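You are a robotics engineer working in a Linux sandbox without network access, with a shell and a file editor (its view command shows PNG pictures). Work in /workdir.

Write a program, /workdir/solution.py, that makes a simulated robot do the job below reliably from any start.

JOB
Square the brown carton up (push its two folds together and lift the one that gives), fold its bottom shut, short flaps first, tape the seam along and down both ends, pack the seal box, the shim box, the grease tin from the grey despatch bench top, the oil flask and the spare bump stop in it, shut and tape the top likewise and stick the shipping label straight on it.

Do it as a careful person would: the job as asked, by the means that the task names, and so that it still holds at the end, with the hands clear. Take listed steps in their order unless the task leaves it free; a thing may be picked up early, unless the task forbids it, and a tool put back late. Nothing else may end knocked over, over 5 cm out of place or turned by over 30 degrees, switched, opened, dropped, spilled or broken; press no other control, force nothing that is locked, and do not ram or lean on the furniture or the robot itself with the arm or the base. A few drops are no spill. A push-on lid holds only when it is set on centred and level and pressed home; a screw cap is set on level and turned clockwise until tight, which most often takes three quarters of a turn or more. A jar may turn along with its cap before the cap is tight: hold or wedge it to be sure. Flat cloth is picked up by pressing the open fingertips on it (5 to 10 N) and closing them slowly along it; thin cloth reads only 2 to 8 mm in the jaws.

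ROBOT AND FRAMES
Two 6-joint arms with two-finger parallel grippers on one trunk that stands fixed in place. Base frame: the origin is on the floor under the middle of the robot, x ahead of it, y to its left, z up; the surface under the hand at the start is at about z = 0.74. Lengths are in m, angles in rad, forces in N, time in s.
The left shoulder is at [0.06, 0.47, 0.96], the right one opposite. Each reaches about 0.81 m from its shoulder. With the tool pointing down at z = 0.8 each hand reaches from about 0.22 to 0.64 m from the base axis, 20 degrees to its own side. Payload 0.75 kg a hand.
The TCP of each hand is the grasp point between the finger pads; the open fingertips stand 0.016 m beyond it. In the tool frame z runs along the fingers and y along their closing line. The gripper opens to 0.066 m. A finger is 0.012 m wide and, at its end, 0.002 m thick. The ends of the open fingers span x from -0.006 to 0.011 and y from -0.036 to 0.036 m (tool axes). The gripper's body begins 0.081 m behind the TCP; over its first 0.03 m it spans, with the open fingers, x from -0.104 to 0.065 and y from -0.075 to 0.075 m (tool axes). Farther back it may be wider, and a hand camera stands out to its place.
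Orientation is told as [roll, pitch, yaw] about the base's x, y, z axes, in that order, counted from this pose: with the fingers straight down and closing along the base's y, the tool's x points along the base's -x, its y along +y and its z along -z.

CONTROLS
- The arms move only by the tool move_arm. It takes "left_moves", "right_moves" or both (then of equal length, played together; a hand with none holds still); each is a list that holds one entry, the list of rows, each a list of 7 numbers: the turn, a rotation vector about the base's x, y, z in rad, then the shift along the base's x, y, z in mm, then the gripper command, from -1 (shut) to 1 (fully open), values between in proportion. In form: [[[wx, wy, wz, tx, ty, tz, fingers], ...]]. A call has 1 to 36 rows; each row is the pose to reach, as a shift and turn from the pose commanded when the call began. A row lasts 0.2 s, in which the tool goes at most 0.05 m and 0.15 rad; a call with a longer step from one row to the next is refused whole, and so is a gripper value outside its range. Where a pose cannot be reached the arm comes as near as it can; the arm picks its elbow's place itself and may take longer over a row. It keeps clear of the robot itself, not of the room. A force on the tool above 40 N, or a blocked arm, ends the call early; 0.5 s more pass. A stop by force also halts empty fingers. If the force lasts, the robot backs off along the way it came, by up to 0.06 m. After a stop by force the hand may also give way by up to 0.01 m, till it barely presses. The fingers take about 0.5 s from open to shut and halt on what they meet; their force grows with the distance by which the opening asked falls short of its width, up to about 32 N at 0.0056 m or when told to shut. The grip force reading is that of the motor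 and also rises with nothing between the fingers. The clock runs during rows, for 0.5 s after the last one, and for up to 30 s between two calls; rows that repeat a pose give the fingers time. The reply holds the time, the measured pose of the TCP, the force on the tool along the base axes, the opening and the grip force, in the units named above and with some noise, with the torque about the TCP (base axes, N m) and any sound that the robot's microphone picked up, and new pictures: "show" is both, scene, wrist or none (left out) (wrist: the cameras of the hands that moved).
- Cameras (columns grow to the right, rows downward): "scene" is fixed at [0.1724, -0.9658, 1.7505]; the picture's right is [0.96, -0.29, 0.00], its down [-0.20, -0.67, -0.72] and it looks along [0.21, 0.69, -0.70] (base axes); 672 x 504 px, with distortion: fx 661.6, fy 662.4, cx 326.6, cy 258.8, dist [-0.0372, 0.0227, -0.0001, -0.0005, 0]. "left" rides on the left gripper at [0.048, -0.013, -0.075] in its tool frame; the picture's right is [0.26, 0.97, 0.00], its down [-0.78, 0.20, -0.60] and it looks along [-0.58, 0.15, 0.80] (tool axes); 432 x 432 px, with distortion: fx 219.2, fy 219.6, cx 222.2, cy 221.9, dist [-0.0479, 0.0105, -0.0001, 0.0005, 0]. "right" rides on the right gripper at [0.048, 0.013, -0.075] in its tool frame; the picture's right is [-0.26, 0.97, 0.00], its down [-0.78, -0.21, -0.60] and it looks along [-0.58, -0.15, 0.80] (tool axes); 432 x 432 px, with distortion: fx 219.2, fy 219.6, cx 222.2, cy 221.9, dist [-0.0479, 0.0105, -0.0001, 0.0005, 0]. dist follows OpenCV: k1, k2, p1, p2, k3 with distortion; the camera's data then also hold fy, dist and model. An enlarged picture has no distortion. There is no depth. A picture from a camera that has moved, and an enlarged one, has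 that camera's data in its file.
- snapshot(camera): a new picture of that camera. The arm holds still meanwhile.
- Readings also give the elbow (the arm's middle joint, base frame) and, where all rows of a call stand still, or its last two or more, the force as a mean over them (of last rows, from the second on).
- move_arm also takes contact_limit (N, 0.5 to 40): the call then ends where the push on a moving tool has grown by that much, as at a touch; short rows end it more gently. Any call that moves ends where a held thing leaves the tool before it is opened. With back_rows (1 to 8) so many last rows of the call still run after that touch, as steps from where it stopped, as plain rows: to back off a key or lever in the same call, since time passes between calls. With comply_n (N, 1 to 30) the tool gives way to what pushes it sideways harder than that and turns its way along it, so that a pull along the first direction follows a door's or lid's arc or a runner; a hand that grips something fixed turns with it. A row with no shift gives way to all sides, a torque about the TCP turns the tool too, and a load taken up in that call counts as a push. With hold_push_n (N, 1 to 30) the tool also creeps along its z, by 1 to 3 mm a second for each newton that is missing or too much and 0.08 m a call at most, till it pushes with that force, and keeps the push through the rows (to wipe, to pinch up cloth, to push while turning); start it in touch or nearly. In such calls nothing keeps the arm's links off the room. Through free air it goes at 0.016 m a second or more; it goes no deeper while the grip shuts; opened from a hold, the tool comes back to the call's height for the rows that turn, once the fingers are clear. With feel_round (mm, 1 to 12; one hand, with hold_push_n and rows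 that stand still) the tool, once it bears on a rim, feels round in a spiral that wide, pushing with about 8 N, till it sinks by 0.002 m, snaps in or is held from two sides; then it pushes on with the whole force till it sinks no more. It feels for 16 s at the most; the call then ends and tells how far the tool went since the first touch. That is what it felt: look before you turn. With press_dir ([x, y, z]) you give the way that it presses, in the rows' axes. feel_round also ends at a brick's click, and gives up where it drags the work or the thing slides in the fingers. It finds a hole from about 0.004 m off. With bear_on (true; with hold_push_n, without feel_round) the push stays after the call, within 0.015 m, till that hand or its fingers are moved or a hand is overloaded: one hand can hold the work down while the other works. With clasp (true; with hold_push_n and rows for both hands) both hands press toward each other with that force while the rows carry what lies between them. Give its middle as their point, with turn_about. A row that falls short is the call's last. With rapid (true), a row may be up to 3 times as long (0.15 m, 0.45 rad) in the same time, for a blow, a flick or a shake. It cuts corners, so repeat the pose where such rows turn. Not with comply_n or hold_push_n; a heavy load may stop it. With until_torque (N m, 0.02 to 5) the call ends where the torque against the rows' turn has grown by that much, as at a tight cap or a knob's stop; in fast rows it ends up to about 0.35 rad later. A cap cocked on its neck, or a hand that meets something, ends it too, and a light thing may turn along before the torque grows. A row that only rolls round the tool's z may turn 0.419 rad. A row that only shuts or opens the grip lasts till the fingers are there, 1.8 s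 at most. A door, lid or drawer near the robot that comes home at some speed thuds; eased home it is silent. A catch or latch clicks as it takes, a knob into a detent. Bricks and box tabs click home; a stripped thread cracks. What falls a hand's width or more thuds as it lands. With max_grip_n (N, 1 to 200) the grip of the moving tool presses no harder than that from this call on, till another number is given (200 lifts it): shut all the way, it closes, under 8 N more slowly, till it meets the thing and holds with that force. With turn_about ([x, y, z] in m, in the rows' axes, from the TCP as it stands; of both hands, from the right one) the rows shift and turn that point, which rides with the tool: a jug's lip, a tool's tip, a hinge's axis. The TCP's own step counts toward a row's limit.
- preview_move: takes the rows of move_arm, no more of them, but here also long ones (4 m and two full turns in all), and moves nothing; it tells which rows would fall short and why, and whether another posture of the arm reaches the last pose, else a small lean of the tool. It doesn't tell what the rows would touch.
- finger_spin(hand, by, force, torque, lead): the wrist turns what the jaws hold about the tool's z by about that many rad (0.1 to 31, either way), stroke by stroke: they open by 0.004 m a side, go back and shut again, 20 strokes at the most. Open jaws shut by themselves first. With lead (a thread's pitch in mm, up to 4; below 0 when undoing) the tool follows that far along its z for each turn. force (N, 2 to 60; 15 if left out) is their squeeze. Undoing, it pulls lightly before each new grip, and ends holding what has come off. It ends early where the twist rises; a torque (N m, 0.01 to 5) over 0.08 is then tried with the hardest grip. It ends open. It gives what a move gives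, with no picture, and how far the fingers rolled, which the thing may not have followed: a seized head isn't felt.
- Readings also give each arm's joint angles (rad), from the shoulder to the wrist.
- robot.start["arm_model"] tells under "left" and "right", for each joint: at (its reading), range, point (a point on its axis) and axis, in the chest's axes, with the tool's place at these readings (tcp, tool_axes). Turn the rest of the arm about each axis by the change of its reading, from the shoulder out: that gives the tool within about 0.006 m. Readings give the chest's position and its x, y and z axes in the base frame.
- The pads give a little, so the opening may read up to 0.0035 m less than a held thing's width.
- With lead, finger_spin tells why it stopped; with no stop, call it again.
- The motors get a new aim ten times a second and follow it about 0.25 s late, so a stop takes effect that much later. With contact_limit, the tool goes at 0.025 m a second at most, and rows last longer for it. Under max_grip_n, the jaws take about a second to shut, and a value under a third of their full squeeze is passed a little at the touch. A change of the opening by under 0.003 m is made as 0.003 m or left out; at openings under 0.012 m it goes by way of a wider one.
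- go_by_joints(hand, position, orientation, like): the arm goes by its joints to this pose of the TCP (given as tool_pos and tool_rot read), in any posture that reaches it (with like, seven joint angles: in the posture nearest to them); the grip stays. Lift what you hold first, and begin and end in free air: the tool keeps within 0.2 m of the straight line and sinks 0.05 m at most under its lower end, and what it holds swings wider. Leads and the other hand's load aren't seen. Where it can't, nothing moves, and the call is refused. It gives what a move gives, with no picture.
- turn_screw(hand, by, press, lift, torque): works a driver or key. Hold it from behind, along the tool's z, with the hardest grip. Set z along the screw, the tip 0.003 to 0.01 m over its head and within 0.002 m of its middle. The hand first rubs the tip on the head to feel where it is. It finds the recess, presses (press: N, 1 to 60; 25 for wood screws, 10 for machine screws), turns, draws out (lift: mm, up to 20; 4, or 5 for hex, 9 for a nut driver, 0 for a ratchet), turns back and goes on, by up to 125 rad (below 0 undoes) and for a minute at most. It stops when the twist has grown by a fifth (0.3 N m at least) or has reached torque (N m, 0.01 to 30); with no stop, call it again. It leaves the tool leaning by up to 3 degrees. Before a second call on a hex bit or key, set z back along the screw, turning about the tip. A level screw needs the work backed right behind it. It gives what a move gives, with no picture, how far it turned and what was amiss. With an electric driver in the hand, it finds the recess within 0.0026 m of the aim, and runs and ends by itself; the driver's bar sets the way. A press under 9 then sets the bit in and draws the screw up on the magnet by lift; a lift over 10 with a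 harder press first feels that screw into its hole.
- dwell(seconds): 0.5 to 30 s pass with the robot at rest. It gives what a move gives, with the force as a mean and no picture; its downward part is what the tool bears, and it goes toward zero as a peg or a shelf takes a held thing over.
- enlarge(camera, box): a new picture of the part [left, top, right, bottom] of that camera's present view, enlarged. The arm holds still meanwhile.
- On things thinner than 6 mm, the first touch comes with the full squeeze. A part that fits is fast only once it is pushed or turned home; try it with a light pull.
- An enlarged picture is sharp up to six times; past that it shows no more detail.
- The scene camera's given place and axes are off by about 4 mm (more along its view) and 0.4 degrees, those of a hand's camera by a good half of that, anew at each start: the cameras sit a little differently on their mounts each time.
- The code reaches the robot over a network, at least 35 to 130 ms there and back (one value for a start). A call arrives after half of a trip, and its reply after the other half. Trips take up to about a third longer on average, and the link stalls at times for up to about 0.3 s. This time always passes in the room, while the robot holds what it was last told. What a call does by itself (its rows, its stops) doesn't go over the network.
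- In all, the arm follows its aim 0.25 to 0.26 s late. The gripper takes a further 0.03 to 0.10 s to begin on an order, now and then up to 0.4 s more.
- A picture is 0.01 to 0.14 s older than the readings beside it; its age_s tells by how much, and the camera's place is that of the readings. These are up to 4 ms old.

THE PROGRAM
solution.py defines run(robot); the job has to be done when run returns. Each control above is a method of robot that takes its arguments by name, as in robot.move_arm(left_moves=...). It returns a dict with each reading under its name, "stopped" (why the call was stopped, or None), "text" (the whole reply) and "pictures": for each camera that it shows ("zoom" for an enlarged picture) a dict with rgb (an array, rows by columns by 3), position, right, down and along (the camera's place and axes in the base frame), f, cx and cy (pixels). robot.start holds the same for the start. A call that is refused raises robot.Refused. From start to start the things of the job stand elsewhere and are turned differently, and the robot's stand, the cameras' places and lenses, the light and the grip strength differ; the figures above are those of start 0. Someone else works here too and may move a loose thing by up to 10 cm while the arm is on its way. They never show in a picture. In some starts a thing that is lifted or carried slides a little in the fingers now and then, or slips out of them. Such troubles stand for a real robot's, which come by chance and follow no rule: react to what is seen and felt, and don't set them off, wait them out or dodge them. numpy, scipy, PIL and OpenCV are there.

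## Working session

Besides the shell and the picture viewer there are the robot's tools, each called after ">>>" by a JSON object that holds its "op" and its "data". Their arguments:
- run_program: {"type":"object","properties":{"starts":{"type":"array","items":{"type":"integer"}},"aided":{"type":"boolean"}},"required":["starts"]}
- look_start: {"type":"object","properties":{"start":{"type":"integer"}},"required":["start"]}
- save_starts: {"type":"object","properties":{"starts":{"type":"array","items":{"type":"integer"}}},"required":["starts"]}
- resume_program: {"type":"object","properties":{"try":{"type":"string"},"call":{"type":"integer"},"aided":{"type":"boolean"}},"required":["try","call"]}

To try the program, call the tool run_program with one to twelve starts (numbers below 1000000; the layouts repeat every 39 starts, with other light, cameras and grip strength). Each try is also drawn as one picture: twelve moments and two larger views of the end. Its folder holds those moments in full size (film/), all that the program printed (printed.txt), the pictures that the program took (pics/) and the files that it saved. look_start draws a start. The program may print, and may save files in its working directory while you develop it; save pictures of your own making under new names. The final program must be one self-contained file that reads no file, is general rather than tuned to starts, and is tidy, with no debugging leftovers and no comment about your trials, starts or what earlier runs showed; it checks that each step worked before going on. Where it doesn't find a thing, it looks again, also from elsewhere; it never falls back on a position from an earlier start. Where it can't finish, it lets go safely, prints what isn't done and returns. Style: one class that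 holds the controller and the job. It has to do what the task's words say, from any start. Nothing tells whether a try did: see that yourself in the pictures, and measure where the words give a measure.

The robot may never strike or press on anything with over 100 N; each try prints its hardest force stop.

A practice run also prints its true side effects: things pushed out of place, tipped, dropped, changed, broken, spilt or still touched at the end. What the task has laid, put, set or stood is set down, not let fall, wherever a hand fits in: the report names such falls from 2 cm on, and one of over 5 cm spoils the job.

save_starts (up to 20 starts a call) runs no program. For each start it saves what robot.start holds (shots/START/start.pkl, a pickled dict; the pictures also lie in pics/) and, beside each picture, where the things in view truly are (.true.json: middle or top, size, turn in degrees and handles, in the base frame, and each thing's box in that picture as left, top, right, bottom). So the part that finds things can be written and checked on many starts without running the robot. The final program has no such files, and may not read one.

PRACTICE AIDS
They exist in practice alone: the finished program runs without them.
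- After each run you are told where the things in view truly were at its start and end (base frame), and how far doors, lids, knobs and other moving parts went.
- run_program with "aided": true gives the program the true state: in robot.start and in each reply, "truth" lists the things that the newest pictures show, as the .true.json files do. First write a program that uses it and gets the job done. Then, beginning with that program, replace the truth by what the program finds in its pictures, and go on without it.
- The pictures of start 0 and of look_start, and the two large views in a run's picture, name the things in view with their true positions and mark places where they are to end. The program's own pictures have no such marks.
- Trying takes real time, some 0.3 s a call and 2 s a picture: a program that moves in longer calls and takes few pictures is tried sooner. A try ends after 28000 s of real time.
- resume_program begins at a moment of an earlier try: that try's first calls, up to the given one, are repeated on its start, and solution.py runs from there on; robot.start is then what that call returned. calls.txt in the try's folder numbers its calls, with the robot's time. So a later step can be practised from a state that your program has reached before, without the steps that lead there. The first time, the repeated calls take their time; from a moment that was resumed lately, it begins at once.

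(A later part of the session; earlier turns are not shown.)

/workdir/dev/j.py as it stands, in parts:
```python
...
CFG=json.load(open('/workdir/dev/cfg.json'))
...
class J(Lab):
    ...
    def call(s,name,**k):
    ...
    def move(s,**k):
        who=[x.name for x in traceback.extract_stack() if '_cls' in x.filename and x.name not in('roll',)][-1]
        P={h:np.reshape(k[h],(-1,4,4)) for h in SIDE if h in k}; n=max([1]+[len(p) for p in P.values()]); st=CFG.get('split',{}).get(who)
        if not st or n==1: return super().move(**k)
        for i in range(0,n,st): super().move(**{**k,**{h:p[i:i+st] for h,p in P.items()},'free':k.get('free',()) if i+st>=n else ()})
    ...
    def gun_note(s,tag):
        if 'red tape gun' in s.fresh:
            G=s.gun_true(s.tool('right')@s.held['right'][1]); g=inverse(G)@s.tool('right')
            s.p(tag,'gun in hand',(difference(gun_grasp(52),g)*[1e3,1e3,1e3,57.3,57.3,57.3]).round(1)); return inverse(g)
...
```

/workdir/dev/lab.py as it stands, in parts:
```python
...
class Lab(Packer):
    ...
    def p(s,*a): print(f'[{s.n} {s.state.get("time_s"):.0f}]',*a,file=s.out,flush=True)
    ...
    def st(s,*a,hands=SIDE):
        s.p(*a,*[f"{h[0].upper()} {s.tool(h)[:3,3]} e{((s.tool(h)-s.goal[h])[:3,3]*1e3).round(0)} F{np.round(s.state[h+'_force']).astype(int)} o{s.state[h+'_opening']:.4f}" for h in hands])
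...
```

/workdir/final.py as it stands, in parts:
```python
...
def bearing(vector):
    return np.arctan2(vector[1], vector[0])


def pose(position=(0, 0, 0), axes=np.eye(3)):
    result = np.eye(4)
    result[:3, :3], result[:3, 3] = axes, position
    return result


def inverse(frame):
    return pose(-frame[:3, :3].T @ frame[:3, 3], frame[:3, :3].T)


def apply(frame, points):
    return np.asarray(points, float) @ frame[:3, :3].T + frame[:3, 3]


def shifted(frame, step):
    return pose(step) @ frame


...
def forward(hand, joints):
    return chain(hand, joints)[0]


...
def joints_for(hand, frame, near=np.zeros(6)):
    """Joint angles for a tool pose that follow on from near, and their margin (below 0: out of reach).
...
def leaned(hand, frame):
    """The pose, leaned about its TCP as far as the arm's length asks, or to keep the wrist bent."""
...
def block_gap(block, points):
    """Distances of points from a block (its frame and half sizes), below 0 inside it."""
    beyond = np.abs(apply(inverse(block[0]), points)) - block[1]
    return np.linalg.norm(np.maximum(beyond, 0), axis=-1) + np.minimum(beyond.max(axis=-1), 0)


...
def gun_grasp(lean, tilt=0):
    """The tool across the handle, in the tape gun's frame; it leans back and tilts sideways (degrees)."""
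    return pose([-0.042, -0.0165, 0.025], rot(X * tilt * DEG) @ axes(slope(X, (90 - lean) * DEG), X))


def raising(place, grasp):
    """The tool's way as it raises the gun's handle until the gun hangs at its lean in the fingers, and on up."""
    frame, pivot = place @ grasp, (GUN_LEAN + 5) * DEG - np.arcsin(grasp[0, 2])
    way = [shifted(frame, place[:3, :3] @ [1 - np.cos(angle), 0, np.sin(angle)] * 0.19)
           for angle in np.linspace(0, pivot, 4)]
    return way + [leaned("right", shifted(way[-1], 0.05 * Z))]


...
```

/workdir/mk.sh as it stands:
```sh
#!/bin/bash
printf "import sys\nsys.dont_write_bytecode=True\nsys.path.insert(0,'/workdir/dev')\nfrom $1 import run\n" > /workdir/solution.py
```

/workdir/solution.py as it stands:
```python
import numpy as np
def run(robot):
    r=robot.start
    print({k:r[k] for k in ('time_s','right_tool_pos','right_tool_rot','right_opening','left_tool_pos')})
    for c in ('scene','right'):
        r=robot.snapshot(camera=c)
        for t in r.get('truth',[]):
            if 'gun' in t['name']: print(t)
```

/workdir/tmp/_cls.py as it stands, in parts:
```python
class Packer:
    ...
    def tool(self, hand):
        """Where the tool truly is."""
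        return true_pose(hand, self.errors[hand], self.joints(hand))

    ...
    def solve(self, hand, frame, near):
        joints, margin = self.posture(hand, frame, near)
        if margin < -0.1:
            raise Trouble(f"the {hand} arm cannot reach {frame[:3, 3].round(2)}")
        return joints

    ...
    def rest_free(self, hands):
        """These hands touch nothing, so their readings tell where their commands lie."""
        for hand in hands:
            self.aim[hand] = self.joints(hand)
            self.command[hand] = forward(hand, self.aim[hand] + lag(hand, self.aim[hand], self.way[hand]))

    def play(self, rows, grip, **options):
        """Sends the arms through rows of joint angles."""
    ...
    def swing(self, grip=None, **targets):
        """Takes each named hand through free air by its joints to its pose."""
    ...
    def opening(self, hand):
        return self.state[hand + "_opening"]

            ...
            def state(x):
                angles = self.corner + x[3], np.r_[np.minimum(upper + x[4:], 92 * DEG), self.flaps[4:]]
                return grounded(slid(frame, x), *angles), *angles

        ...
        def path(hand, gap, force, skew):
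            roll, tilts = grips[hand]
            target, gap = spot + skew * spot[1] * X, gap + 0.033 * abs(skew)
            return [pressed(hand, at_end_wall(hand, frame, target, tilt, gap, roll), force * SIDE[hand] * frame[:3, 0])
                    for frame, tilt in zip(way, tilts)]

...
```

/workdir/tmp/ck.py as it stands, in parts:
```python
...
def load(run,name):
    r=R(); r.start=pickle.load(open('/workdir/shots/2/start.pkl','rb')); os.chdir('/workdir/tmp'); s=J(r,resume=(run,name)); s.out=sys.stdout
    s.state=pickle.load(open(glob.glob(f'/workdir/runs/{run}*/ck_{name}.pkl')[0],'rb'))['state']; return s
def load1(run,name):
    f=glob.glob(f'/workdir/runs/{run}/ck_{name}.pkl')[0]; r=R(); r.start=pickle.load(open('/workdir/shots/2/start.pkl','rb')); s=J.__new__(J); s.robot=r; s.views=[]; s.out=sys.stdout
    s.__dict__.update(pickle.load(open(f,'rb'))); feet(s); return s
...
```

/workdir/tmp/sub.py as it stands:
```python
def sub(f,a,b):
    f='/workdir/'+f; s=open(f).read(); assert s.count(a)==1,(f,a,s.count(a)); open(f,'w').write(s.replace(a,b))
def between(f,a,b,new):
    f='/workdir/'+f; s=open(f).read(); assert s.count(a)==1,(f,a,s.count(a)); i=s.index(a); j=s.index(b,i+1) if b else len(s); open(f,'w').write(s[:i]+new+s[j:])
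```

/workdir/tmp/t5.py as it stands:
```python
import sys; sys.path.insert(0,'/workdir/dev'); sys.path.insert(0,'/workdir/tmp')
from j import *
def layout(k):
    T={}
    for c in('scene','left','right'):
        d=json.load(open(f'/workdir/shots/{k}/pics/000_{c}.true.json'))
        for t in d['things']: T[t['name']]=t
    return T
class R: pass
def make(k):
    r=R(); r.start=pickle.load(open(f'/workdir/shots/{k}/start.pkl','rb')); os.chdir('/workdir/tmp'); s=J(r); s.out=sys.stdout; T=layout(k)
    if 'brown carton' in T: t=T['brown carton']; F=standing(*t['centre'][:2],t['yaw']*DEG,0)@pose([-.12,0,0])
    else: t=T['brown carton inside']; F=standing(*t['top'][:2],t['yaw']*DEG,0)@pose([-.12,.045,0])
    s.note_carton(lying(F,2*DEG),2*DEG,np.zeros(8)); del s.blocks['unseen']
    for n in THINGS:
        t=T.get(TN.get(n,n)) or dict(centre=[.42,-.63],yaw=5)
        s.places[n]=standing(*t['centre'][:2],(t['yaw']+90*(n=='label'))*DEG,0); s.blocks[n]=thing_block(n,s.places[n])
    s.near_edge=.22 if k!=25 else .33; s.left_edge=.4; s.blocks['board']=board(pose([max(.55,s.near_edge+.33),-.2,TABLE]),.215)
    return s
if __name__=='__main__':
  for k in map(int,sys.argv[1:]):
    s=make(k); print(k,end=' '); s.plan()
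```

```bash
cd /workdir; cat > dev/g43.py <<'E'
from j import *
def run(robot):
    s=J(robot,resume=(CFG['from'],'survey')); s.errors={c:np.zeros(18) for c in CAMERAS}; s.way={h:np.zeros(6) for h in SIDE}; s.rest_free(SIDE); s.goal={h:s.tool(h) for h in SIDE}
    s.grip={'left':1,'right':-1}; s.held['right']='tape gun',inverse(gun_grasp(53))
    def note():
        s.call('snapshot',camera='right'); s.st(hands=['right']); s.gun_note('')
    note(); way=raising(s.places['tape gun'],gun_grasp(40)); s.p(s.places['tape gun'][:3,3],bearing(s.places['tape gun'][:,0])/DEG)
    end=s.solve('right',leaned('right',shifted(way[-1],(0.03+CFG['down'])*Z)),np.zeros(6)); Q=np.linspace(s.aim['right'],end,38)[1:]; s.p(Q[0],Q[-1])
    try:
        for k in range(0,37,CFG['n']): s.play({'right':list(Q[k:k+CFG['n']])},None); note()
    except Trouble as e: s.p(e); note()
E
ls -d runs/*_start4 runs/*_start43 | tail -5; ls runs/*_start4/ck_survey.pkl | tail -2
```

```text
runs/109_start4
runs/112_start4
runs/125_start43
runs/126_start43
runs/127_start43
runs/108_start4/ck_survey.pkl
runs/109_start4/ck_survey.pkl
```

```bash
cd /workdir; echo '{"from":"109_start4","down":0.0,"n":4}' > dev/cfg.json; ./mk.sh g43; cat solution.py
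```

```text
import sys
sys.dont_write_bytecode=True
sys.path.insert(0,'/workdir/dev')
from g43 import run
```

>>> {"op": "resume_program", "data": {"try": "125_start43", "call": 377, "aided": true}}

```text
start 43: the program crashed; ended at 682 s after 2 calls; force stops 0; side effects: w gun is still touched; picture: runs/128_start43/film.png
truly, at the start (base frame, m): brown carton middle [0.411, -0.306, 0.742], turned -100.0 degrees; seal box middle [0.334, 0.146, 0.756], turned 15.0 degrees; brown carton inside top [0.367, -0.298, 0.828], turned -100.0 degrees; shim box middle [0.26, -0.079, 0.751], turned 85.0 degrees; grease tin middle [0.344, -0.108, 0.753], turned -83.0 degrees; oil flask middle [0.389, -0.007, 0.755], turned 24.0 degrees; spare bump stop middle [0.441, 0.099, 0.76], turned 37.0 degrees; shipping label middle [0.525, -0.005, 0.815], turned -90.0 degrees; label feeder middle [0.551, -0.005, 0.777], turned -90.0 degrees; brown carton back wall middle [0.38, -0.473, 0.752], turned to 178.0 degrees (shut 90.0, open 0.0); brown carton back top flap middle [0.473, -0.49, 0.752], turned to 0.0 degrees (shut 90.0, open 0.0); brown carton right wall middle [0.374, -0.508, 0.745], turned to 2.0 degrees (shut 90.0, open 0.0); brown carton right top flap middle [0.463, -0.524, 0.745], turned to -0.0 degrees (shut 90.0, open 0.0); brown carton back bottom flap middle [0.288, -0.457, 0.752], turned to 0.0 degrees (shut 90.0, open 0.0); brown carton left bottom flap middle [0.329, -0.256, 0.749], turned to 0.0 degrees (shut 90.0, open 0.0); brown carton right bottom flap middle [0.286, -0.492, 0.745], turned to -0.0 degrees (shut 90.0, open 0.0)
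truly, at the end (base frame, m): brown carton middle [0.298, -0.19, 0.876], turned -33.0 degrees; seal box middle [0.447, 0.202, 0.756], turned -36.0 degrees; brown carton inside top [0.346, -0.118, 0.921], turned -33.0 degrees; shim box middle [0.561, 0.196, 0.751], turned 140.0 degrees; grease tin middle [0.232, 0.22, 0.753], turned -163.0 degrees; oil flask middle [0.516, 0.122, 0.755], turned -38.0 degrees; spare bump stop middle [0.248, 0.14, 0.76], turned -44.0 degrees; shipping label middle [0.525, -0.005, 0.815], turned -90.0 degrees; red tape gun middle [0.371, -0.08, 1.278], turned 12.0 degrees; brown carton left wall middle [0.247, -0.052, 0.876], turned to 87.8 degrees (shut 90.0, open 0.0); brown carton left bottom flap middle [0.282, -0.078, 0.922], turned to 91.2 degrees (shut 90.0, open 0.0); brown carton back wall middle [0.399, -0.049, 0.876], turned to 92.2 degrees (shut 90.0, open 0.0); brown carton back bottom flap middle [0.375, -0.085, 0.927], turned to 90.4 degrees (shut 90.0, open 0.0); brown carton front bottom flap middle [0.322, -0.154, 0.927], turned to 90.3 degrees (shut 90.0, open 0.0); brown carton left top flap middle [0.247, -0.052, 0.787], turned to 0.0 degrees (shut 90.0, open 0.0); brown carton right bottom flap middle [0.415, -0.162, 0.918], turned to 96.8 degrees (shut 90.0, open 0.0)
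truly, parts that move: brown carton back wall turns from 90 (shut) to 0 (open) degrees: 178 at the start, 92.2 to 178 on the way, 92.2 at the end; brown carton back top flap turns from 90 (shut) to 0 (open) degrees: 0 at the start, 0 to 1.1 on the way, 1.1 at the end; brown carton right wall turns from 90 (shut) to 0 (open) degrees: 2 at the start, 2 to 2 on the way, 2 at the end; brown carton right top flap turns from 90 (shut) to 0 (open) degrees: -0 at the start, -0 to -0 on the way, -0 at the end; brown carton back bottom flap turns from 90 (shut) to 0 (open) degrees: 0 at the start, 0 to 90.4 on the way, 90.4 at the end; brown carton left bottom flap turns from 90 (shut) to 0 (open) degrees: 0 at the start, 0 to 91.2 on the way, 91.2 at the end; brown carton right bottom flap turns from 90 (shut) to 0 (open) degrees: -0 at the start, -0 to 96.8 on the way, 96.8 at the end; brown carton left wall turns from 90 (shut) to 0 (open) degrees: 87.8 at the start, 87.8 to 87.8 on the way, 87.8 at the end
Traceback (most recent call last):
  File "/workdir/dev/g43.py", line 10, in run
    for k in range(0,37,CFG['n']): s.play({'right':list(Q[k:k+CFG['n']])},None); note()
                                   ~~~~~~^^^^^^^^^^^^^^^^^^^^^^^^^^^^^^^^^^^^^^
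  File "/workdir/tmp/_cls.py", line 82, in play
    reply = self.call("move_arm", **moves, **options)
  File "/workdir/dev/j.py", line 14, in call
    who=[x.name for x in traceback.extract_stack() if '_cls' in x.filename and x.name not in('move','play','swing','roll','call','<lambda>')][-1]
        ~~~~~~~~~~~~~~~~~~~~~~~~~~~~~~~~~~~~~~~~~~~~~~~~~~~~~~~~~~~~~~~~~~~~~~~~~~~~~~~~~~~~~~~~~~~~~~~~~~~~~~~~~~~~~~~~~~~~~~~~~~~~~~~~~~~~~^^^^
IndexError: list index out of range
```

```bash
cd /workdir; cut -c1-200 runs/128_start43/log.txt
```

```text
[64 681] R [ 0.253 -0.05   1.383] e[0. 0. 0.] F[ -3 -10 -17] o0.0220
[64 681]  gun in hand [-2.7 -5.8  0.4  0.8  2.  -1.4]
[64 681] [ 0.397 -0.698  0.74 ] 4.0
[64 681] [ 1.301  0.049  0.824 -0.531  1.23   0.073] [-0.965  0.084  2.203  0.991  0.722  1.377]
```

```bash
cd /workdir; python3 - <<'E'
import sys; sys.path.insert(0,'tmp')
from sub import *
sub('dev/j.py',"""who=[x.name for x in traceback.extract_stack() if '_cls' in x.filename and x.name not in('move','play','swing','roll','call','<lambda>')][-1]""","""who=['',*[x.name for x in traceback.extract_stack() if '_cls' in x.filename and x.name not in('move','play','swing','roll','call','<lambda>')]][-1]""")
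sub('dev/j.py',"""who=[x.name for x in traceback.extract_stack() if '_cls' in x.filename and x.name not in('roll',)][-1]""","""who=['',*[x.name for x in traceback.extract_stack() if '_cls' in x.filename and x.name not in('roll',)]][-1]""")
E
cat dev/cfg.json solution.py
```

```text
{"from":"109_start4","down":0.0,"n":4}
import sys
sys.dont_write_bytecode=True
sys.path.insert(0,'/workdir/dev')
from g43 import run
```

>>> {"op": "resume_program", "data": {"try": "125_start43", "call": 377, "aided": true}}

```text
start 43: the program ran to its end; ended at 695 s after 21 calls; force stops 0; side effects: w gun is still touched; picture: runs/129_start43/film.png
truly, at the start (base frame, m): brown carton middle [0.411, -0.306, 0.742], turned -100.0 degrees; seal box middle [0.334, 0.146, 0.756], turned 15.0 degrees; brown carton inside top [0.367, -0.298, 0.828], turned -100.0 degrees; shim box middle [0.26, -0.079, 0.751], turned 85.0 degrees; grease tin middle [0.344, -0.108, 0.753], turned -83.0 degrees; oil flask middle [0.389, -0.007, 0.755], turned 24.0 degrees; spare bump stop middle [0.441, 0.099, 0.76], turned 37.0 degrees; shipping label middle [0.525, -0.005, 0.815], turned -90.0 degrees; label feeder middle [0.551, -0.005, 0.777], turned -90.0 degrees; brown carton back wall middle [0.38, -0.473, 0.752], turned to 178.0 degrees (shut 90.0, open 0.0); brown carton back top flap middle [0.473, -0.49, 0.752], turned to 0.0 degrees (shut 90.0, open 0.0); brown carton right wall middle [0.374, -0.508, 0.745], turned to 2.0 degrees (shut 90.0, open 0.0); brown carton right top flap middle [0.463, -0.524, 0.745], turned to -0.0 degrees (shut 90.0, open 0.0); brown carton back bottom flap middle [0.288, -0.457, 0.752], turned to 0.0 degrees (shut 90.0, open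 0.0); brown carton left bottom flap middle [0.329, -0.256, 0.749], turned to 0.0 degrees (shut 90.0, open 0.0); brown carton right bottom flap middle [0.286, -0.492, 0.745], turned to -0.0 degrees (shut 90.0, open 0.0)
truly, at the end (base frame, m): brown carton middle [0.298, -0.19, 0.876], turned -33.0 degrees; seal box middle [0.447, 0.202, 0.756], turned -36.0 degrees; brown carton inside top [0.346, -0.118, 0.921], turned -33.0 degrees; shim box middle [0.561, 0.196, 0.751], turned 140.0 degrees; grease tin middle [0.232, 0.22, 0.753], turned -163.0 degrees; oil flask middle [0.516, 0.122, 0.755], turned -38.0 degrees; spare bump stop middle [0.248, 0.14, 0.76], turned -44.0 degrees; shipping label middle [0.525, -0.005, 0.815], turned -90.0 degrees; red tape gun middle [0.404, -0.676, 0.887], turned 10.0 degrees; brown carton left wall middle [0.247, -0.052, 0.876], turned to 87.8 degrees (shut 90.0, open 0.0); brown carton left bottom flap middle [0.282, -0.078, 0.922], turned to 91.2 degrees (shut 90.0, open 0.0); brown carton back wall middle [0.399, -0.049, 0.876], turned to 92.2 degrees (shut 90.0, open 0.0); brown carton back bottom flap middle [0.375, -0.085, 0.927], turned to 90.4 degrees (shut 90.0, open 0.0); brown carton left top flap middle [0.247, -0.052, 0.787], turned to 0.0 degrees (shut 90.0, open 0.0); brown carton front bottom flap middle [0.322, -0.154, 0.927], turned to 90.3 degrees (shut 90.0, open 0.0); brown carton back top flap middle [0.398, -0.05, 0.783], turned to 1.1 degrees (shut 90.0, open 0.0)
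truly, parts that move: brown carton back wall turns from 90 (shut) to 0 (open) degrees: 178 at the start, 92.2 to 178 on the way, 92.2 at the end; brown carton back top flap turns from 90 (shut) to 0 (open) degrees: 0 at the start, 0 to 1.1 on the way, 1.1 at the end; brown carton right wall turns from 90 (shut) to 0 (open) degrees: 2 at the start, 2 to 87.8 on the way, 87.8 at the end; brown carton right top flap turns from 90 (shut) to 0 (open) degrees: -0 at the start, -0 to -0 on the way, -0 at the end; brown carton back bottom flap turns from 90 (shut) to 0 (open) degrees: 0 at the start, 0 to 90.4 on the way, 90.4 at the end; brown carton left bottom flap turns from 90 (shut) to 0 (open) degrees: 0 at the start, 0 to 91.2 on the way, 91.2 at the end; brown carton right bottom flap turns from 90 (shut) to 0 (open) degrees: -0 at the start, -0 to 96.8 on the way, 96.8 at the end; brown carton left wall turns from 90 (shut) to 0 (open) degrees: 87.8 at the start, 87.8 to 87.8 on the way, 87.8 at the end
```

```bash
cd /workdir; cut -c1-200 runs/129_start43/log.txt
```

```text
[64 681] R [ 0.253 -0.05   1.383] e[0. 0. 0.] F[ -3 -10 -17] o0.0220
[64 681]  gun in hand [-3.2 -5.6  0.1  1.3  1.8 -1.7]
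[64 681] [ 0.397 -0.698  0.74 ] 4.0
[64 681] [ 1.301  0.049  0.824 -0.531  1.23   0.073] [-0.965  0.084  2.203  0.991  0.722  1.377]
[66 682] R [ 0.342 -0.066  1.316] e[ 89. -17. -68.] F[0 1 1] o0.0220
[66 682]  gun in hand [-2.9 -4.   0.5  0.2  1.8 -2. ]
[68 684] R [ 0.421 -0.116  1.25 ] e[ 168.  -66. -134.] F[1 1 1] o0.0220
[68 684]  gun in hand [-2.8 -2.7  3.  -8.   0.7 -2.7]
[70 685] R [ 0.483 -0.19   1.187] e[ 230. -140. -197.] F[0 1 2] o0.0220
[70 685]  gun in hand [-3.5 -0.7  0.9  2.2  1.6 -3.6]
[72 686] R [ 0.524 -0.278  1.129] e[ 271. -229. -255.] F[0 1 1] o0.0220
[72 686]  gun in hand [-4.4 -0.2  0.   0.6  0.6 -4.5]
[74 688] R [ 0.54  -0.375  1.074] e[ 287. -325. -310.] F[2 0 0] o0.0220
[74 688]  gun in hand [-6.1 -1.2 -1.4  2.2 -0.5 -4.3]
[76 690] R [ 0.532 -0.472  1.025] e[ 279. -423. -359.] F[ 3  0 -1] o0.0220
[76 690]  gun in hand [-7.5 -3.1 -2.5  1.4 -1.1 -4.9]
[78 691] R [ 0.501 -0.562  0.981] e[ 248. -512. -403.] F[ 5 -3 -2] o0.0220
[78 691]  gun in hand [-7.7 -5.6 -3.6  2.6 -1.4 -4.8]
[80 692] R [ 0.45 -0.64  0.94] e[ 196. -591. -444.] F[ 6 -4 -4] o0.0220
[80 692]  gun in hand [-8.  -9.3 -3.3  3.9 -1.2 -4.9]
[82 694] R [ 0.382 -0.703  0.904] e[ 129. -653. -479.] F[ 6 -7 -7] o0.0220
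[82 694]  gun in hand [ -5.5 -12.9  -0.6   2.7  -2.1  -4.4]
[84 695] R [ 0.363 -0.715  0.896] e[ 110. -665. -488.] F[ 5 -8 -7] o0.0220
[84 695]  gun in hand [ -5.6 -13.9  -0.1   0.7  -2.5  -4.7]
```

```bash
cd /workdir; echo '{"from":"109_start4","down":0.0,"n":36}' > dev/cfg.json; cat runs/125_start43/calls.txt | sed -n 372,381p
```

```text
372 665.6 s move_arm
373 668.0 s move_arm
374 673.2 s move_arm
375 676.3 s move_arm
376 678.9 s move_arm
377 680.6 s move_arm
378 687.2 s move_arm
379 688.5 s move_arm
380 690.7 s move_arm
381 692.9 s move_arm
```

>>> {"op": "resume_program", "data": {"try": "125_start43", "call": 377, "aided": true}}

```text
start 43: the program ran to its end; ended at 689 s after 5 calls; force stops 0; side effects: w gun is still touched; picture: runs/130_start43/film.png
truly, at the start (base frame, m): brown carton middle [0.411, -0.306, 0.742], turned -100.0 degrees; seal box middle [0.334, 0.146, 0.756], turned 15.0 degrees; brown carton inside top [0.367, -0.298, 0.828], turned -100.0 degrees; shim box middle [0.26, -0.079, 0.751], turned 85.0 degrees; grease tin middle [0.344, -0.108, 0.753], turned -83.0 degrees; oil flask middle [0.389, -0.007, 0.755], turned 24.0 degrees; spare bump stop middle [0.441, 0.099, 0.76], turned 37.0 degrees; shipping label middle [0.525, -0.005, 0.815], turned -90.0 degrees; label feeder middle [0.551, -0.005, 0.777], turned -90.0 degrees; brown carton back wall middle [0.38, -0.473, 0.752], turned to 178.0 degrees (shut 90.0, open 0.0); brown carton back top flap middle [0.473, -0.49, 0.752], turned to 0.0 degrees (shut 90.0, open 0.0); brown carton right wall middle [0.374, -0.508, 0.745], turned to 2.0 degrees (shut 90.0, open 0.0); brown carton right top flap middle [0.463, -0.524, 0.745], turned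 to -0.0 degrees (shut 90.0, open 0.0); brown carton back bottom flap middle [0.288, -0.457, 0.752], turned to 0.0 degrees (shut 90.0, open 0.0); brown carton left bottom flap middle [0.329, -0.256, 0.749], turned to 0.0 degrees (shut 90.0, open 0.0); brown carton right bottom flap middle [0.286, -0.492, 0.745], turned to -0.0 degrees (shut 90.0, open 0.0)
truly, at the end (base frame, m): brown carton middle [0.298, -0.19, 0.876], turned -33.0 degrees; seal box middle [0.447, 0.202, 0.756], turned -36.0 degrees; brown carton inside top [0.346, -0.118, 0.921], turned -33.0 degrees; shim box middle [0.561, 0.196, 0.751], turned 140.0 degrees; grease tin middle [0.232, 0.22, 0.753], turned -163.0 degrees; oil flask middle [0.516, 0.122, 0.755], turned -38.0 degrees; spare bump stop middle [0.248, 0.14, 0.76], turned -44.0 degrees; shipping label middle [0.525, -0.005, 0.815], turned -90.0 degrees; red tape gun middle [0.403, -0.676, 0.887], turned 10.0 degrees; brown carton left wall middle [0.247, -0.052, 0.876], turned to 87.8 degrees (shut 90.0, open 0.0); brown carton left bottom flap middle [0.282, -0.078, 0.922], turned to 91.2 degrees (shut 90.0, open 0.0); brown carton back wall middle [0.399, -0.049, 0.876], turned to 92.2 degrees (shut 90.0, open 0.0); brown carton back bottom flap middle [0.375, -0.085, 0.927], turned to 90.4 degrees (shut 90.0, open 0.0); brown carton left top flap middle [0.247, -0.052, 0.787], turned to 0.0 degrees (shut 90.0, open 0.0); brown carton front bottom flap middle [0.322, -0.154, 0.927], turned to 90.3 degrees (shut 90.0, open 0.0); brown carton back top flap middle [0.398, -0.05, 0.783], turned to 1.1 degrees (shut 90.0, open 0.0)
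truly, parts that move: brown carton back wall turns from 90 (shut) to 0 (open) degrees: 178 at the start, 92.2 to 178 on the way, 92.2 at the end; brown carton back top flap turns from 90 (shut) to 0 (open) degrees: 0 at the start, 0 to 1.1 on the way, 1.1 at the end; brown carton right wall turns from 90 (shut) to 0 (open) degrees: 2 at the start, 2 to 2 on the way, 2 at the end; brown carton right top flap turns from 90 (shut) to 0 (open) degrees: -0 at the start, -0 to -0 on the way, -0 at the end; brown carton back bottom flap turns from 90 (shut) to 0 (open) degrees: 0 at the start, 0 to 90.4 on the way, 90.4 at the end; brown carton left bottom flap turns from 90 (shut) to 0 (open) degrees: 0 at the start, 0 to 91.2 on the way, 91.2 at the end; brown carton right bottom flap turns from 90 (shut) to 0 (open) degrees: -0 at the start, -0 to -0 on the way, -0 at the end; brown carton left wall turns from 90 (shut) to 0 (open) degrees: 87.8 at the start, 87.8 to 87.8 on the way, 87.8 at the end
```

```bash
cd /workdir; cut -c1-200 runs/130_start43/log.txt
```

```text
[64 681] R [ 0.253 -0.05   1.383] e[0. 0. 0.] F[ -3 -10 -17] o0.0220
[64 681]  gun in hand [-2.7 -5.8  0.4  0.8  2.  -1.4]
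[64 681] [ 0.397 -0.698  0.74 ] 4.0
[64 681] [ 1.301  0.049  0.824 -0.531  1.23   0.073] [-0.965  0.084  2.203  0.991  0.722  1.377]
[66 688] R [ 0.382 -0.702  0.905] e[ 129. -653. -478.] F[ 4 -6 -6] o0.0220
[66 688]  gun in hand [ -5.5 -13.   -0.8   3.1  -2.   -4.4]
[68 689] R [ 0.363 -0.714  0.896] e[ 110. -664. -487.] F[ 5 -7 -7] o0.0220
[68 689]  gun in hand [ -5.1 -13.9   0.7   0.6  -2.6  -4.5]
```

```bash
cd /workdir/tmp; cat > t73.py <<'E'
from ck import *
s=load1('109_start4','survey')
def q(p,r): return joints_for('right',pose(p,Rotation.from_euler('xyz',r).as_matrix()@TOOL_DOWN))[0]
a=q([0.2532, -0.0496, 1.3835],[-0.782, -1.016, 1.64]); b=q([0.5443, -0.4264, 1.0595],[0.6, -0.047, -1.012]); e=np.array([-0.965,0.084,2.203,0.991,0.722,1.377])
print(a,b,(b-a)/(e-a))
print(s.blocks['board'][0][:3,3],s.blocks['board'][1],bearing(s.blocks['board'][0][:,0])/DEG)
G=inverse(gun_grasp(53))
for t in np.arange(.3,1.01,.07):
    for end in (e,a+(b-a)/.72):
        T=forward('right',a+t*(end-a)); g=T@G; print(f'{t:.2f}',T[:3,3],'roller',apply(g,ROLLER),f'head {bearing(g[:,0])/DEG:.0f} gap {(block_gap(s.blocks["board"],apply(g,GUN_BALLS[:,:3]))-GUN_BALLS[:,3]).min():.3f}',end=' | ')
    print()
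import json
for n in ('379_right','382_right','385_right'): j=json.load(open(f'../runs/125_start43/pics/{n}.json')); print(n,j['position'],j['along'])
E
python3 t73.py
```

```text
[ 1.364  0.048  0.786 -0.573  1.244  0.036] [-0.025  0.087  1.581  0.347  0.964  0.848] [0.596 1.098 0.561 0.588 0.537 0.605]
[ 0.85  -0.376  0.785] [0.15, 0.215, 0.165] -1.0
0.30 [ 0.469 -0.173  1.204] roller [ 0.464 -0.1    1.033] head 78 gap 0.289 | 0.30 [ 0.44  -0.138  1.238] roller [ 0.446 -0.077  1.062] head 54 gap 0.324 | 
0.37 [ 0.501 -0.226  1.165] roller [ 0.489 -0.133  1.003] head 95 gap 0.247 | 0.37 [ 0.474 -0.178  1.205] roller [ 0.469 -0.103  1.034] head 80 gap 0.285 | 
0.44 [ 0.524 -0.286  1.127] roller [ 0.515 -0.171  0.98 ] head 98 gap 0.211 | 0.44 [ 0.502 -0.222  1.173] roller [ 0.491 -0.131  1.01 ] head 94 gap 0.250 | 
0.51 [ 0.537 -0.348  1.092] roller [ 0.541 -0.213  0.963] head 94 gap 0.179 | 0.51 [ 0.523 -0.271  1.142] roller [ 0.512 -0.162  0.991] head 98 gap 0.219 | 
0.58 [ 0.539 -0.411  1.059] roller [ 0.567 -0.262  0.95 ] head 86 gap 0.149 | 0.58 [ 0.537 -0.322  1.113] roller [ 0.534 -0.195  0.976] head 96 gap 0.192 | 
0.65 [ 0.531 -0.473  1.029] roller [ 0.592 -0.321  0.94 ] head 76 gap 0.122 | 0.65 [ 0.544 -0.374  1.085] roller [ 0.557 -0.233  0.964] head 91 gap 0.166 | 
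0.72 [ 0.514 -0.533  1.   ] roller [ 0.612 -0.39   0.93 ] head 64 gap 0.100 | 0.72 [ 0.544 -0.426  1.06 ] roller [ 0.579 -0.276  0.954] head 84 gap 0.142 | 
0.79 [ 0.488 -0.588  0.974] roller [ 0.621 -0.47   0.92 ] head 51 gap 0.085 | 0.79 [ 0.538 -0.478  1.035] roller [ 0.6   -0.326  0.947] head 75 gap 0.120 | 
0.86 [ 0.454 -0.639  0.949] roller [ 0.617 -0.558  0.906] head 36 gap 0.080 | 0.86 [ 0.525 -0.529  1.012] roller [ 0.617 -0.384  0.94 ] head 66 gap 0.101 | 
0.93 [ 0.413 -0.682  0.926] roller [ 0.593 -0.649  0.889] head 20 gap 0.104 | 0.93 [ 0.506 -0.577  0.991] roller [ 0.628 -0.448  0.932] head 55 gap 0.087 | 
1.00 [ 0.366 -0.717  0.904] roller [ 0.547 -0.738  0.866] head 4 gap 0.177 | 1.00 [ 0.481 -0.622  0.971] roller [ 0.63  -0.519  0.924] head 44 gap 0.080 | 
379_right [0.3652, -0.6812, 1.0398] [0.3813, -0.3457, -0.8573]
382_right [0.285, -0.7494, 0.924] [0.0972, 0.1723, -0.9802]
385_right [0.3162, -0.7505, 0.884] [0.0773, 0.1792, -0.9808]
```

```bash
cd /workdir; cat > dev/g43.py <<'E'
from j import *
def run(robot):
    s=J(robot,resume=(CFG['from'],'survey')); s.errors={c:np.zeros(18) for c in CAMERAS}; s.way={h:np.zeros(6) for h in SIDE}; s.rest_free(SIDE); s.goal={h:s.tool(h) for h in SIDE}
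    s.grip={'left':1,'right':-1}; s.held['right']='tape gun',inverse(gun_grasp(53))
    def note():
        s.call('snapshot',camera='right'); s.st(hands=['right']); s.gun_note('')
    way=raising(s.places['tape gun'],gun_grasp(40)); top=s.goal['right']; end=leaned('right',shifted(way[-1],(0.03+CFG['down'])*Z))
    try:
        for k in range(CFG['n']):
            s.swing(right=end); note(); s.swing(right=top); note()
    except Trouble as e: s.p(e); note()
E
echo '{"from":"109_start4","down":0.0,"n":6}' > dev/cfg.json
```

```text
(no output)
```

>>> {"op": "resume_program", "data": {"try": "125_start43", "call": 377, "aided": true}}

```text
start 43: the program ran to its end; ended at 687 s after 2 calls; force stops 0; side effects: none; picture: runs/131_start43/film.png
truly, at the start (base frame, m): brown carton middle [0.411, -0.306, 0.742], turned -100.0 degrees; seal box middle [0.334, 0.146, 0.756], turned 15.0 degrees; brown carton inside top [0.367, -0.298, 0.828], turned -100.0 degrees; shim box middle [0.26, -0.079, 0.751], turned 85.0 degrees; grease tin middle [0.344, -0.108, 0.753], turned -83.0 degrees; oil flask middle [0.389, -0.007, 0.755], turned 24.0 degrees; spare bump stop middle [0.441, 0.099, 0.76], turned 37.0 degrees; shipping label middle [0.525, -0.005, 0.815], turned -90.0 degrees; label feeder middle [0.551, -0.005, 0.777], turned -90.0 degrees; brown carton back wall middle [0.38, -0.473, 0.752], turned to 178.0 degrees (shut 90.0, open 0.0); brown carton back top flap middle [0.473, -0.49, 0.752], turned to 0.0 degrees (shut 90.0, open 0.0); brown carton right wall middle [0.374, -0.508, 0.745], turned to 2.0 degrees (shut 90.0, open 0.0); brown carton right top flap middle [0.463, -0.524, 0.745], turned to -0.0 degrees (shut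 90.0, open 0.0); brown carton back bottom flap middle [0.288, -0.457, 0.752], turned to 0.0 degrees (shut 90.0, open 0.0); brown carton left bottom flap middle [0.329, -0.256, 0.749], turned to 0.0 degrees (shut 90.0, open 0.0); brown carton right bottom flap middle [0.286, -0.492, 0.745], turned to -0.0 degrees (shut 90.0, open 0.0)
truly, at the end (base frame, m): brown carton middle [0.298, -0.19, 0.876], turned -33.0 degrees; seal box middle [0.447, 0.202, 0.756], turned -36.0 degrees; brown carton inside top [0.346, -0.118, 0.921], turned -33.0 degrees; shim box middle [0.561, 0.196, 0.751], turned 140.0 degrees; grease tin middle [0.232, 0.22, 0.753], turned -163.0 degrees; oil flask middle [0.516, 0.122, 0.755], turned -38.0 degrees; spare bump stop middle [0.248, 0.14, 0.76], turned -44.0 degrees; shipping label middle [0.525, -0.005, 0.815], turned -90.0 degrees; red tape gun middle [0.493, -0.428, 0.767], turned 85.0 degrees; leaflet middle [0.729, -0.37, 0.873], turned -90.0 degrees; brown carton right wall middle [0.45, -0.187, 0.876], turned to 87.8 degrees (shut 90.0, open 0.0); brown carton right bottom flap middle [0.415, -0.162, 0.918], turned to 96.8 degrees (shut 90.0, open 0.0); brown carton left wall middle [0.247, -0.052, 0.876], turned to 87.8 degrees (shut 90.0, open 0.0); brown carton right top flap middle [0.45, -0.187, 0.787], turned to -0.0 degrees (shut 90.0, open 0.0); brown carton back wall middle [0.399, -0.049, 0.876], turned to 92.2 degrees (shut 90.0, open 0.0); brown carton back bottom flap middle [0.375, -0.085, 0.927], turned to 90.4 degrees (shut 90.0, open 0.0)
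truly, parts that move: brown carton back wall turns from 90 (shut) to 0 (open) degrees: 178 at the start, 92.2 to 178 on the way, 92.2 at the end; brown carton back top flap turns from 90 (shut) to 0 (open) degrees: 0 at the start, 0 to 1.1 on the way, 1.1 at the end; brown carton right wall turns from 90 (shut) to 0 (open) degrees: 2 at the start, 2 to 87.8 on the way, 87.8 at the end; brown carton right top flap turns from 90 (shut) to 0 (open) degrees: -0 at the start, -0 to -0 on the way, -0 at the end; brown carton back bottom flap turns from 90 (shut) to 0 (open) degrees: 0 at the start, 0 to 90.4 on the way, 90.4 at the end; brown carton left bottom flap turns from 90 (shut) to 0 (open) degrees: 0 at the start, 0 to 91.2 on the way, 91.2 at the end; brown carton right bottom flap turns from 90 (shut) to 0 (open) degrees: -0 at the start, -0 to 96.8 on the way, 96.8 at the end; brown carton left wall turns from 90 (shut) to 0 (open) degrees: 87.8 at the start, 87.8 to 87.8 on the way, 87.8 at the end
```

```bash
cd /workdir; cut -c1-200 runs/131_start43/log.txt; cat runs/131_start43/calls.txt | tail -n +376 | head -8
```

```text
[64 687] a move was stopped (stopped in row 25 (right hand): the held thing left the tool; the commanded pose is now the measured one)
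[65 687] R [ 0.536 -0.458  1.033] e[0. 0. 0.] F[3 0 1] o0.0000
[65 687]  gun in hand [  11.7   35.2 -269.3  124.8  -10.6   46.7]
376 678.9 s move_arm
377 680.6 s move_arm
378 686.6 s move_arm
379 686.6 s snapshot
```

```bash
cd /workdir; sed -i "s/^    try:$/    try:\n        note()/" dev/g43.py; cat dev/g43.py | tail -6
```

```text
    way=raising(s.places['tape gun'],gun_grasp(40)); top=s.goal['right']; end=leaned('right',shifted(way[-1],(0.03+CFG['down'])*Z))
    try:
        note()
        for k in range(CFG['n']):
            s.swing(right=end); note(); s.swing(right=top); note()
    except Trouble as e: s.p(e); note()
```

>>> {"op": "resume_program", "data": {"try": "125_start43", "call": 377, "aided": true}}

```text
start 43: the program ran to its end; ended at 688 s after 3 calls; force stops 0; side effects: none; picture: runs/132_start43/film.png
truly, at the start (base frame, m): brown carton middle [0.411, -0.306, 0.742], turned -100.0 degrees; seal box middle [0.334, 0.146, 0.756], turned 15.0 degrees; brown carton inside top [0.367, -0.298, 0.828], turned -100.0 degrees; shim box middle [0.26, -0.079, 0.751], turned 85.0 degrees; grease tin middle [0.344, -0.108, 0.753], turned -83.0 degrees; oil flask middle [0.389, -0.007, 0.755], turned 24.0 degrees; spare bump stop middle [0.441, 0.099, 0.76], turned 37.0 degrees; shipping label middle [0.525, -0.005, 0.815], turned -90.0 degrees; label feeder middle [0.551, -0.005, 0.777], turned -90.0 degrees; brown carton back wall middle [0.38, -0.473, 0.752], turned to 178.0 degrees (shut 90.0, open 0.0); brown carton back top flap middle [0.473, -0.49, 0.752], turned to 0.0 degrees (shut 90.0, open 0.0); brown carton right wall middle [0.374, -0.508, 0.745], turned to 2.0 degrees (shut 90.0, open 0.0); brown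 carton right top flap middle [0.463, -0.524, 0.745], turned to -0.0 degrees (shut 90.0, open 0.0); brown carton back bottom flap middle [0.288, -0.457, 0.752], turned to 0.0 degrees (shut 90.0, open 0.0); brown carton left bottom flap middle [0.329, -0.256, 0.749], turned to 0.0 degrees (shut 90.0, open 0.0); brown carton right bottom flap middle [0.286, -0.492, 0.745], turned to -0.0 degrees (shut 90.0, open 0.0)
truly, at the end (base frame, m): brown carton middle [0.298, -0.19, 0.876], turned -33.0 degrees; seal box middle [0.447, 0.202, 0.756], turned -36.0 degrees; brown carton inside top [0.346, -0.118, 0.921], turned -33.0 degrees; shim box middle [0.561, 0.196, 0.751], turned 140.0 degrees; grease tin middle [0.232, 0.22, 0.753], turned -163.0 degrees; oil flask middle [0.516, 0.122, 0.755], turned -38.0 degrees; spare bump stop middle [0.248, 0.14, 0.76], turned -44.0 degrees; shipping label middle [0.525, -0.005, 0.815], turned -90.0 degrees; red tape gun middle [0.529, -0.656, 0.789], turned 91.0 degrees; leaflet middle [0.729, -0.37, 0.873], turned -90.0 degrees; brown carton left wall middle [0.247, -0.052, 0.876], turned to 87.8 degrees (shut 90.0, open 0.0); brown carton left bottom flap middle [0.282, -0.078, 0.922], turned to 91.2 degrees (shut 90.0, open 0.0); brown carton back wall middle [0.399, -0.049, 0.876], turned to 92.2 degrees (shut 90.0, open 0.0); brown carton back bottom flap middle [0.375, -0.085, 0.927], turned to 90.4 degrees (shut 90.0, open 0.0); brown carton right wall middle [0.45, -0.187, 0.876], turned to 87.8 degrees (shut 90.0, open 0.0); brown carton left top flap middle [0.247, -0.052, 0.787], turned to 0.0 degrees (shut 90.0, open 0.0)
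truly, parts that move: brown carton back wall turns from 90 (shut) to 0 (open) degrees: 178 at the start, 92.2 to 178 on the way, 92.2 at the end; brown carton back top flap turns from 90 (shut) to 0 (open) degrees: 0 at the start, 0 to 1.1 on the way, 1.1 at the end; brown carton right wall turns from 90 (shut) to 0 (open) degrees: 2 at the start, 2 to 87.8 on the way, 87.8 at the end; brown carton right top flap turns from 90 (shut) to 0 (open) degrees: -0 at the start, -0 to -0 on the way, -0 at the end; brown carton back bottom flap turns from 90 (shut) to 0 (open) degrees: 0 at the start, 0 to 90.4 on the way, 90.4 at the end; brown carton left bottom flap turns from 90 (shut) to 0 (open) degrees: 0 at the start, 0 to 91.2 on the way, 91.2 at the end; brown carton right bottom flap turns from 90 (shut) to 0 (open) degrees: -0 at the start, -0 to -0 on the way, -0 at the end; brown carton left wall turns from 90 (shut) to 0 (open) degrees: 87.8 at the start, 87.8 to 87.8 on the way, 87.8 at the end
```

```bash
cd /workdir; cut -c1-200 runs/132_start43/log.txt; cat runs/132_start43/calls.txt | tail -n +376 | head -8
```

```text
[64 681] R [ 0.253 -0.05   1.383] e[0. 0. 0.] F[ -3 -10 -17] o0.0220
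[64 681]  gun in hand [-2.7 -5.8  0.4  0.8  2.  -1.4]
[65 688] a move was stopped (stopped in row 30 (right hand): the held thing left the tool; the commanded pose is now the measured one)
[66 688] R [ 0.494 -0.578  0.973] e[0. 0. 0.] F[-1  1 -1] o0.0000
[66 688]  gun in hand [  77.6 -200.1   66.1   63.5   37.1  -10.5]
376 678.9 s move_arm
377 680.6 s move_arm
378 680.7 s snapshot
379 687.7 s move_arm
380 687.8 s snapshot
```

```bash
cd /workdir; cat > dev/g43.py <<'E'
from j import *
def run(robot):
    s=J(robot,resume=(CFG['from'],'survey')); s.errors={c:np.zeros(18) for c in CAMERAS}; s.way={h:np.zeros(6) for h in SIDE}; s.rest_free(SIDE); s.goal={h:s.tool(h) for h in SIDE}
    s.grip={'left':1,'right':-1}; s.held['right']='tape gun',inverse(gun_grasp(53))
    def note(t):
        s.call('snapshot',camera='right'); T=s.tool('right'); r=apply(T@s.held['right'][1],[.02,0,.029])-T[:3,3]
        s.gun_note(f"{t} lever {np.cross(r,-Z)@T[:3,1]*1e3:.0f} grip {s.state['right_gripper_force']} o {s.opening('right')}")
    way=raising(s.places['tape gun'],gun_grasp(40)); a=s.aim['right']; e=s.solve('right',leaned('right',shifted(way[-1],0.03*Z)),np.zeros(6))
    try:
        for t in CFG['seq']:
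            if t>1: s.call('dwell',seconds=t)
            else: s.swing(right=forward('right',a+t*(e-a)))
            note(t)
    except Trouble as x: s.p(x); note('x')
E
echo '{"from":"109_start4","seq":[0.4,0,0.4,0,0.4,0,0.4,0,0.4,0,0.4,0.5,0.6,0.7,0.8,0.9,20,0.6,1,0.6,1,0.6,1,0,1,0,1]}' > dev/cfg.json
```

```text
(no output)
```

>>> {"op": "resume_program", "data": {"try": "125_start43", "call": 377, "aided": true}}

```text
start 43: the program ran to its end; ended at 805 s after 58 calls; force stops 0; side effects: w gun is still touched; picture: runs/133_start43/film.png
truly, at the start (base frame, m): brown carton middle [0.411, -0.306, 0.742], turned -100.0 degrees; seal box middle [0.334, 0.146, 0.756], turned 15.0 degrees; brown carton inside top [0.367, -0.298, 0.828], turned -100.0 degrees; shim box middle [0.26, -0.079, 0.751], turned 85.0 degrees; grease tin middle [0.344, -0.108, 0.753], turned -83.0 degrees; oil flask middle [0.389, -0.007, 0.755], turned 24.0 degrees; spare bump stop middle [0.441, 0.099, 0.76], turned 37.0 degrees; shipping label middle [0.525, -0.005, 0.815], turned -90.0 degrees; label feeder middle [0.551, -0.005, 0.777], turned -90.0 degrees; brown carton back wall middle [0.38, -0.473, 0.752], turned to 178.0 degrees (shut 90.0, open 0.0); brown carton back top flap middle [0.473, -0.49, 0.752], turned to 0.0 degrees (shut 90.0, open 0.0); brown carton right wall middle [0.374, -0.508, 0.745], turned to 2.0 degrees (shut 90.0, open 0.0); brown carton right top flap middle [0.463, -0.524, 0.745], turned to -0.0 degrees (shut 90.0, open 0.0); brown carton back bottom flap middle [0.288, -0.457, 0.752], turned to 0.0 degrees (shut 90.0, open 0.0); brown carton left bottom flap middle [0.329, -0.256, 0.749], turned to 0.0 degrees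 (shut 90.0, open 0.0); brown carton right bottom flap middle [0.286, -0.492, 0.745], turned to -0.0 degrees (shut 90.0, open 0.0)
truly, at the end (base frame, m): brown carton middle [0.298, -0.19, 0.876], turned -33.0 degrees; seal box middle [0.447, 0.202, 0.756], turned -36.0 degrees; brown carton inside top [0.346, -0.118, 0.921], turned -33.0 degrees; shim box middle [0.561, 0.196, 0.751], turned 140.0 degrees; grease tin middle [0.232, 0.22, 0.753], turned -163.0 degrees; oil flask middle [0.516, 0.122, 0.755], turned -38.0 degrees; spare bump stop middle [0.248, 0.14, 0.76], turned -44.0 degrees; shipping label middle [0.525, -0.005, 0.815], turned -90.0 degrees; red tape gun middle [0.417, -0.666, 0.881], turned 11.0 degrees; brown carton left wall middle [0.247, -0.052, 0.876], turned to 87.8 degrees (shut 90.0, open 0.0); brown carton left bottom flap middle [0.282, -0.078, 0.922], turned to 91.2 degrees (shut 90.0, open 0.0); brown carton back wall middle [0.399, -0.049, 0.876], turned to 92.2 degrees (shut 90.0, open 0.0); brown carton back bottom flap middle [0.375, -0.085, 0.927], turned to 90.4 degrees (shut 90.0, open 0.0); brown carton left top flap middle [0.247, -0.052, 0.787], turned to 0.0 degrees (shut 90.0, open 0.0); brown carton front bottom flap middle [0.322, -0.154, 0.927], turned to 90.3 degrees (shut 90.0, open 0.0); brown carton back top flap middle [0.398, -0.05, 0.783], turned to 1.1 degrees (shut 90.0, open 0.0)
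truly, parts that move: brown carton back wall turns from 90 (shut) to 0 (open) degrees: 178 at the start, 92.2 to 178 on the way, 92.2 at the end; brown carton back top flap turns from 90 (shut) to 0 (open) degrees: 0 at the start, 0 to 1.1 on the way, 1.1 at the end; brown carton right wall turns from 90 (shut) to 0 (open) degrees: 2 at the start, 2 to 87.8 on the way, 87.8 at the end; brown carton right top flap turns from 90 (shut) to 0 (open) degrees: -0 at the start, -0 to -0 on the way, -0 at the end; brown carton back bottom flap turns from 90 (shut) to 0 (open) degrees: 0 at the start, 0 to 90.4 on the way, 90.4 at the end; brown carton left bottom flap turns from 90 (shut) to 0 (open) degrees: 0 at the start, 0 to 91.2 on the way, 91.2 at the end; brown carton right bottom flap turns from 90 (shut) to 0 (open) degrees: -0 at the start, -0 to 96.8 on the way, 96.8 at the end; brown carton left wall turns from 90 (shut) to 0 (open) degrees: 87.8 at the start, 87.8 to 87.8 on the way, 87.8 at the end
```

```bash
cd /workdir; cut -c1-200 runs/133_start43/log.txt
```

```text
[65 684] 0.4 lever -8 grip 32.6 o 0.022 gun in hand [-3.6 -0.4  0.5  1.   0.7 -4.5]
[67 687] 0 lever 25 grip 32.4 o 0.022 gun in hand [-4.1 -5.6 -0.3  1.3  2.  -2.9]
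[69 690] 0.4 lever -7 grip 33.3 o 0.022 gun in hand [-3.8 -0.5  0.1  2.6  0.9 -3.9]
[71 694] 0 lever 25 grip 32.9 o 0.022 gun in hand [-4.3 -5.5 -0.8  1.6  2.1 -3. ]
[73 697] 0.4 lever -7 grip 32.5 o 0.022 gun in hand [-7.  -0.5 -0.   0.1  3.3 -5.2]
[75 700] 0 lever 25 grip 32.8 o 0.022 gun in hand [-7.2 -5.5 -0.5  0.3  4.7 -4. ]
[77 703] 0.4 lever -7 grip 32.8 o 0.022 gun in hand [-6.7 -0.   0.1  1.   3.  -5.4]
[79 706] 0 lever 24 grip 32.3 o 0.022 gun in hand [-6.7 -5.3 -0.3  0.1  4.6 -3.8]
[81 710] 0.4 lever -6 grip 33.0 o 0.022 gun in hand [-12.6  -0.3  -0.8   0.3   3.9  -5.3]
[83 713] 0 lever 24 grip 32.0 o 0.022 gun in hand [-12.5  -5.2  -1.9   1.5   4.6  -4.4]
[85 716] 0.4 lever -7 grip 32.6 o 0.022 gun in hand [-12.3   0.3  -1.6   2.4   3.8  -5.9]
[87 718] 0.5 lever -19 grip 32.7 o 0.022 gun in hand [-13.5  -0.2  -2.9   1.4   3.3  -5.8]
[89 720] 0.6 lever -31 grip 32.5 o 0.022 gun in hand [-15.7  -1.9  -3.3   0.8   3.1  -5.7]
[91 721] 0.7 lever -43 grip 32.9 o 0.022 gun in hand [-16.5  -3.9  -4.6   2.    0.4  -5.6]
[93 723] 0.8 lever -53 grip 32.7 o 0.022 gun in hand [-17.4  -6.9  -5.3   2.5  -0.1  -5.9]
[95 724] 0.9 lever -59 grip 32.9 o 0.022 gun in hand [-16.5 -11.   -4.1   2.5  -0.4  -6.1]
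[97 745] 20 lever -59 grip 32.2 o 0.022 gun in hand [-16.4 -10.6  -4.8   3.   -0.2  -5.7]
[99 748] 0.6 lever -32 grip 32.4 o 0.022 gun in hand [-15.8  -1.3  -4.3   1.8   0.3  -5.7]
[101 752] 1 lever -61 grip 33.0 o 0.022 gun in hand [-14.2 -13.6  -2.2   1.   -0.8  -5.5]
[103 756] 0.6 lever -32 grip 32.8 o 0.022 gun in hand [-15.6  -1.3  -3.9   1.2   0.6  -6.2]
[105 760] 1 lever -61 grip 32.7 o 0.022 gun in hand [-14.2 -13.7  -1.9   1.   -0.8  -5.6]
[107 764] 0.6 lever -32 grip 32.8 o 0.022 gun in hand [-16.   -2.5  -4.1   2.6   0.9  -5.8]
[109 768] 1 lever -61 grip 33.0 o 0.022 gun in hand [-14.5 -13.8  -1.4   0.8  -0.8  -5.6]
[112 777] 0 lever 25 grip 32.7 o 0.022 gun in hand [-13.   -5.   -3.1   1.4   2.7  -4.8]
[115 786] 1 lever -61 grip 32.3 o 0.0216 gun in hand [-14.9 -14.    0.8   0.9  -3.   -5.4]
[118 796] 0 lever 24 grip 31.9 o 0.0216 gun in hand [-16.2  -4.9   0.3   1.1   0.9  -4. ]
[121 804] 1 lever -61 grip 31.6 o 0.0216 gun in hand [-17.6 -13.3  -0.3   4.   -2.2  -5.7]
```

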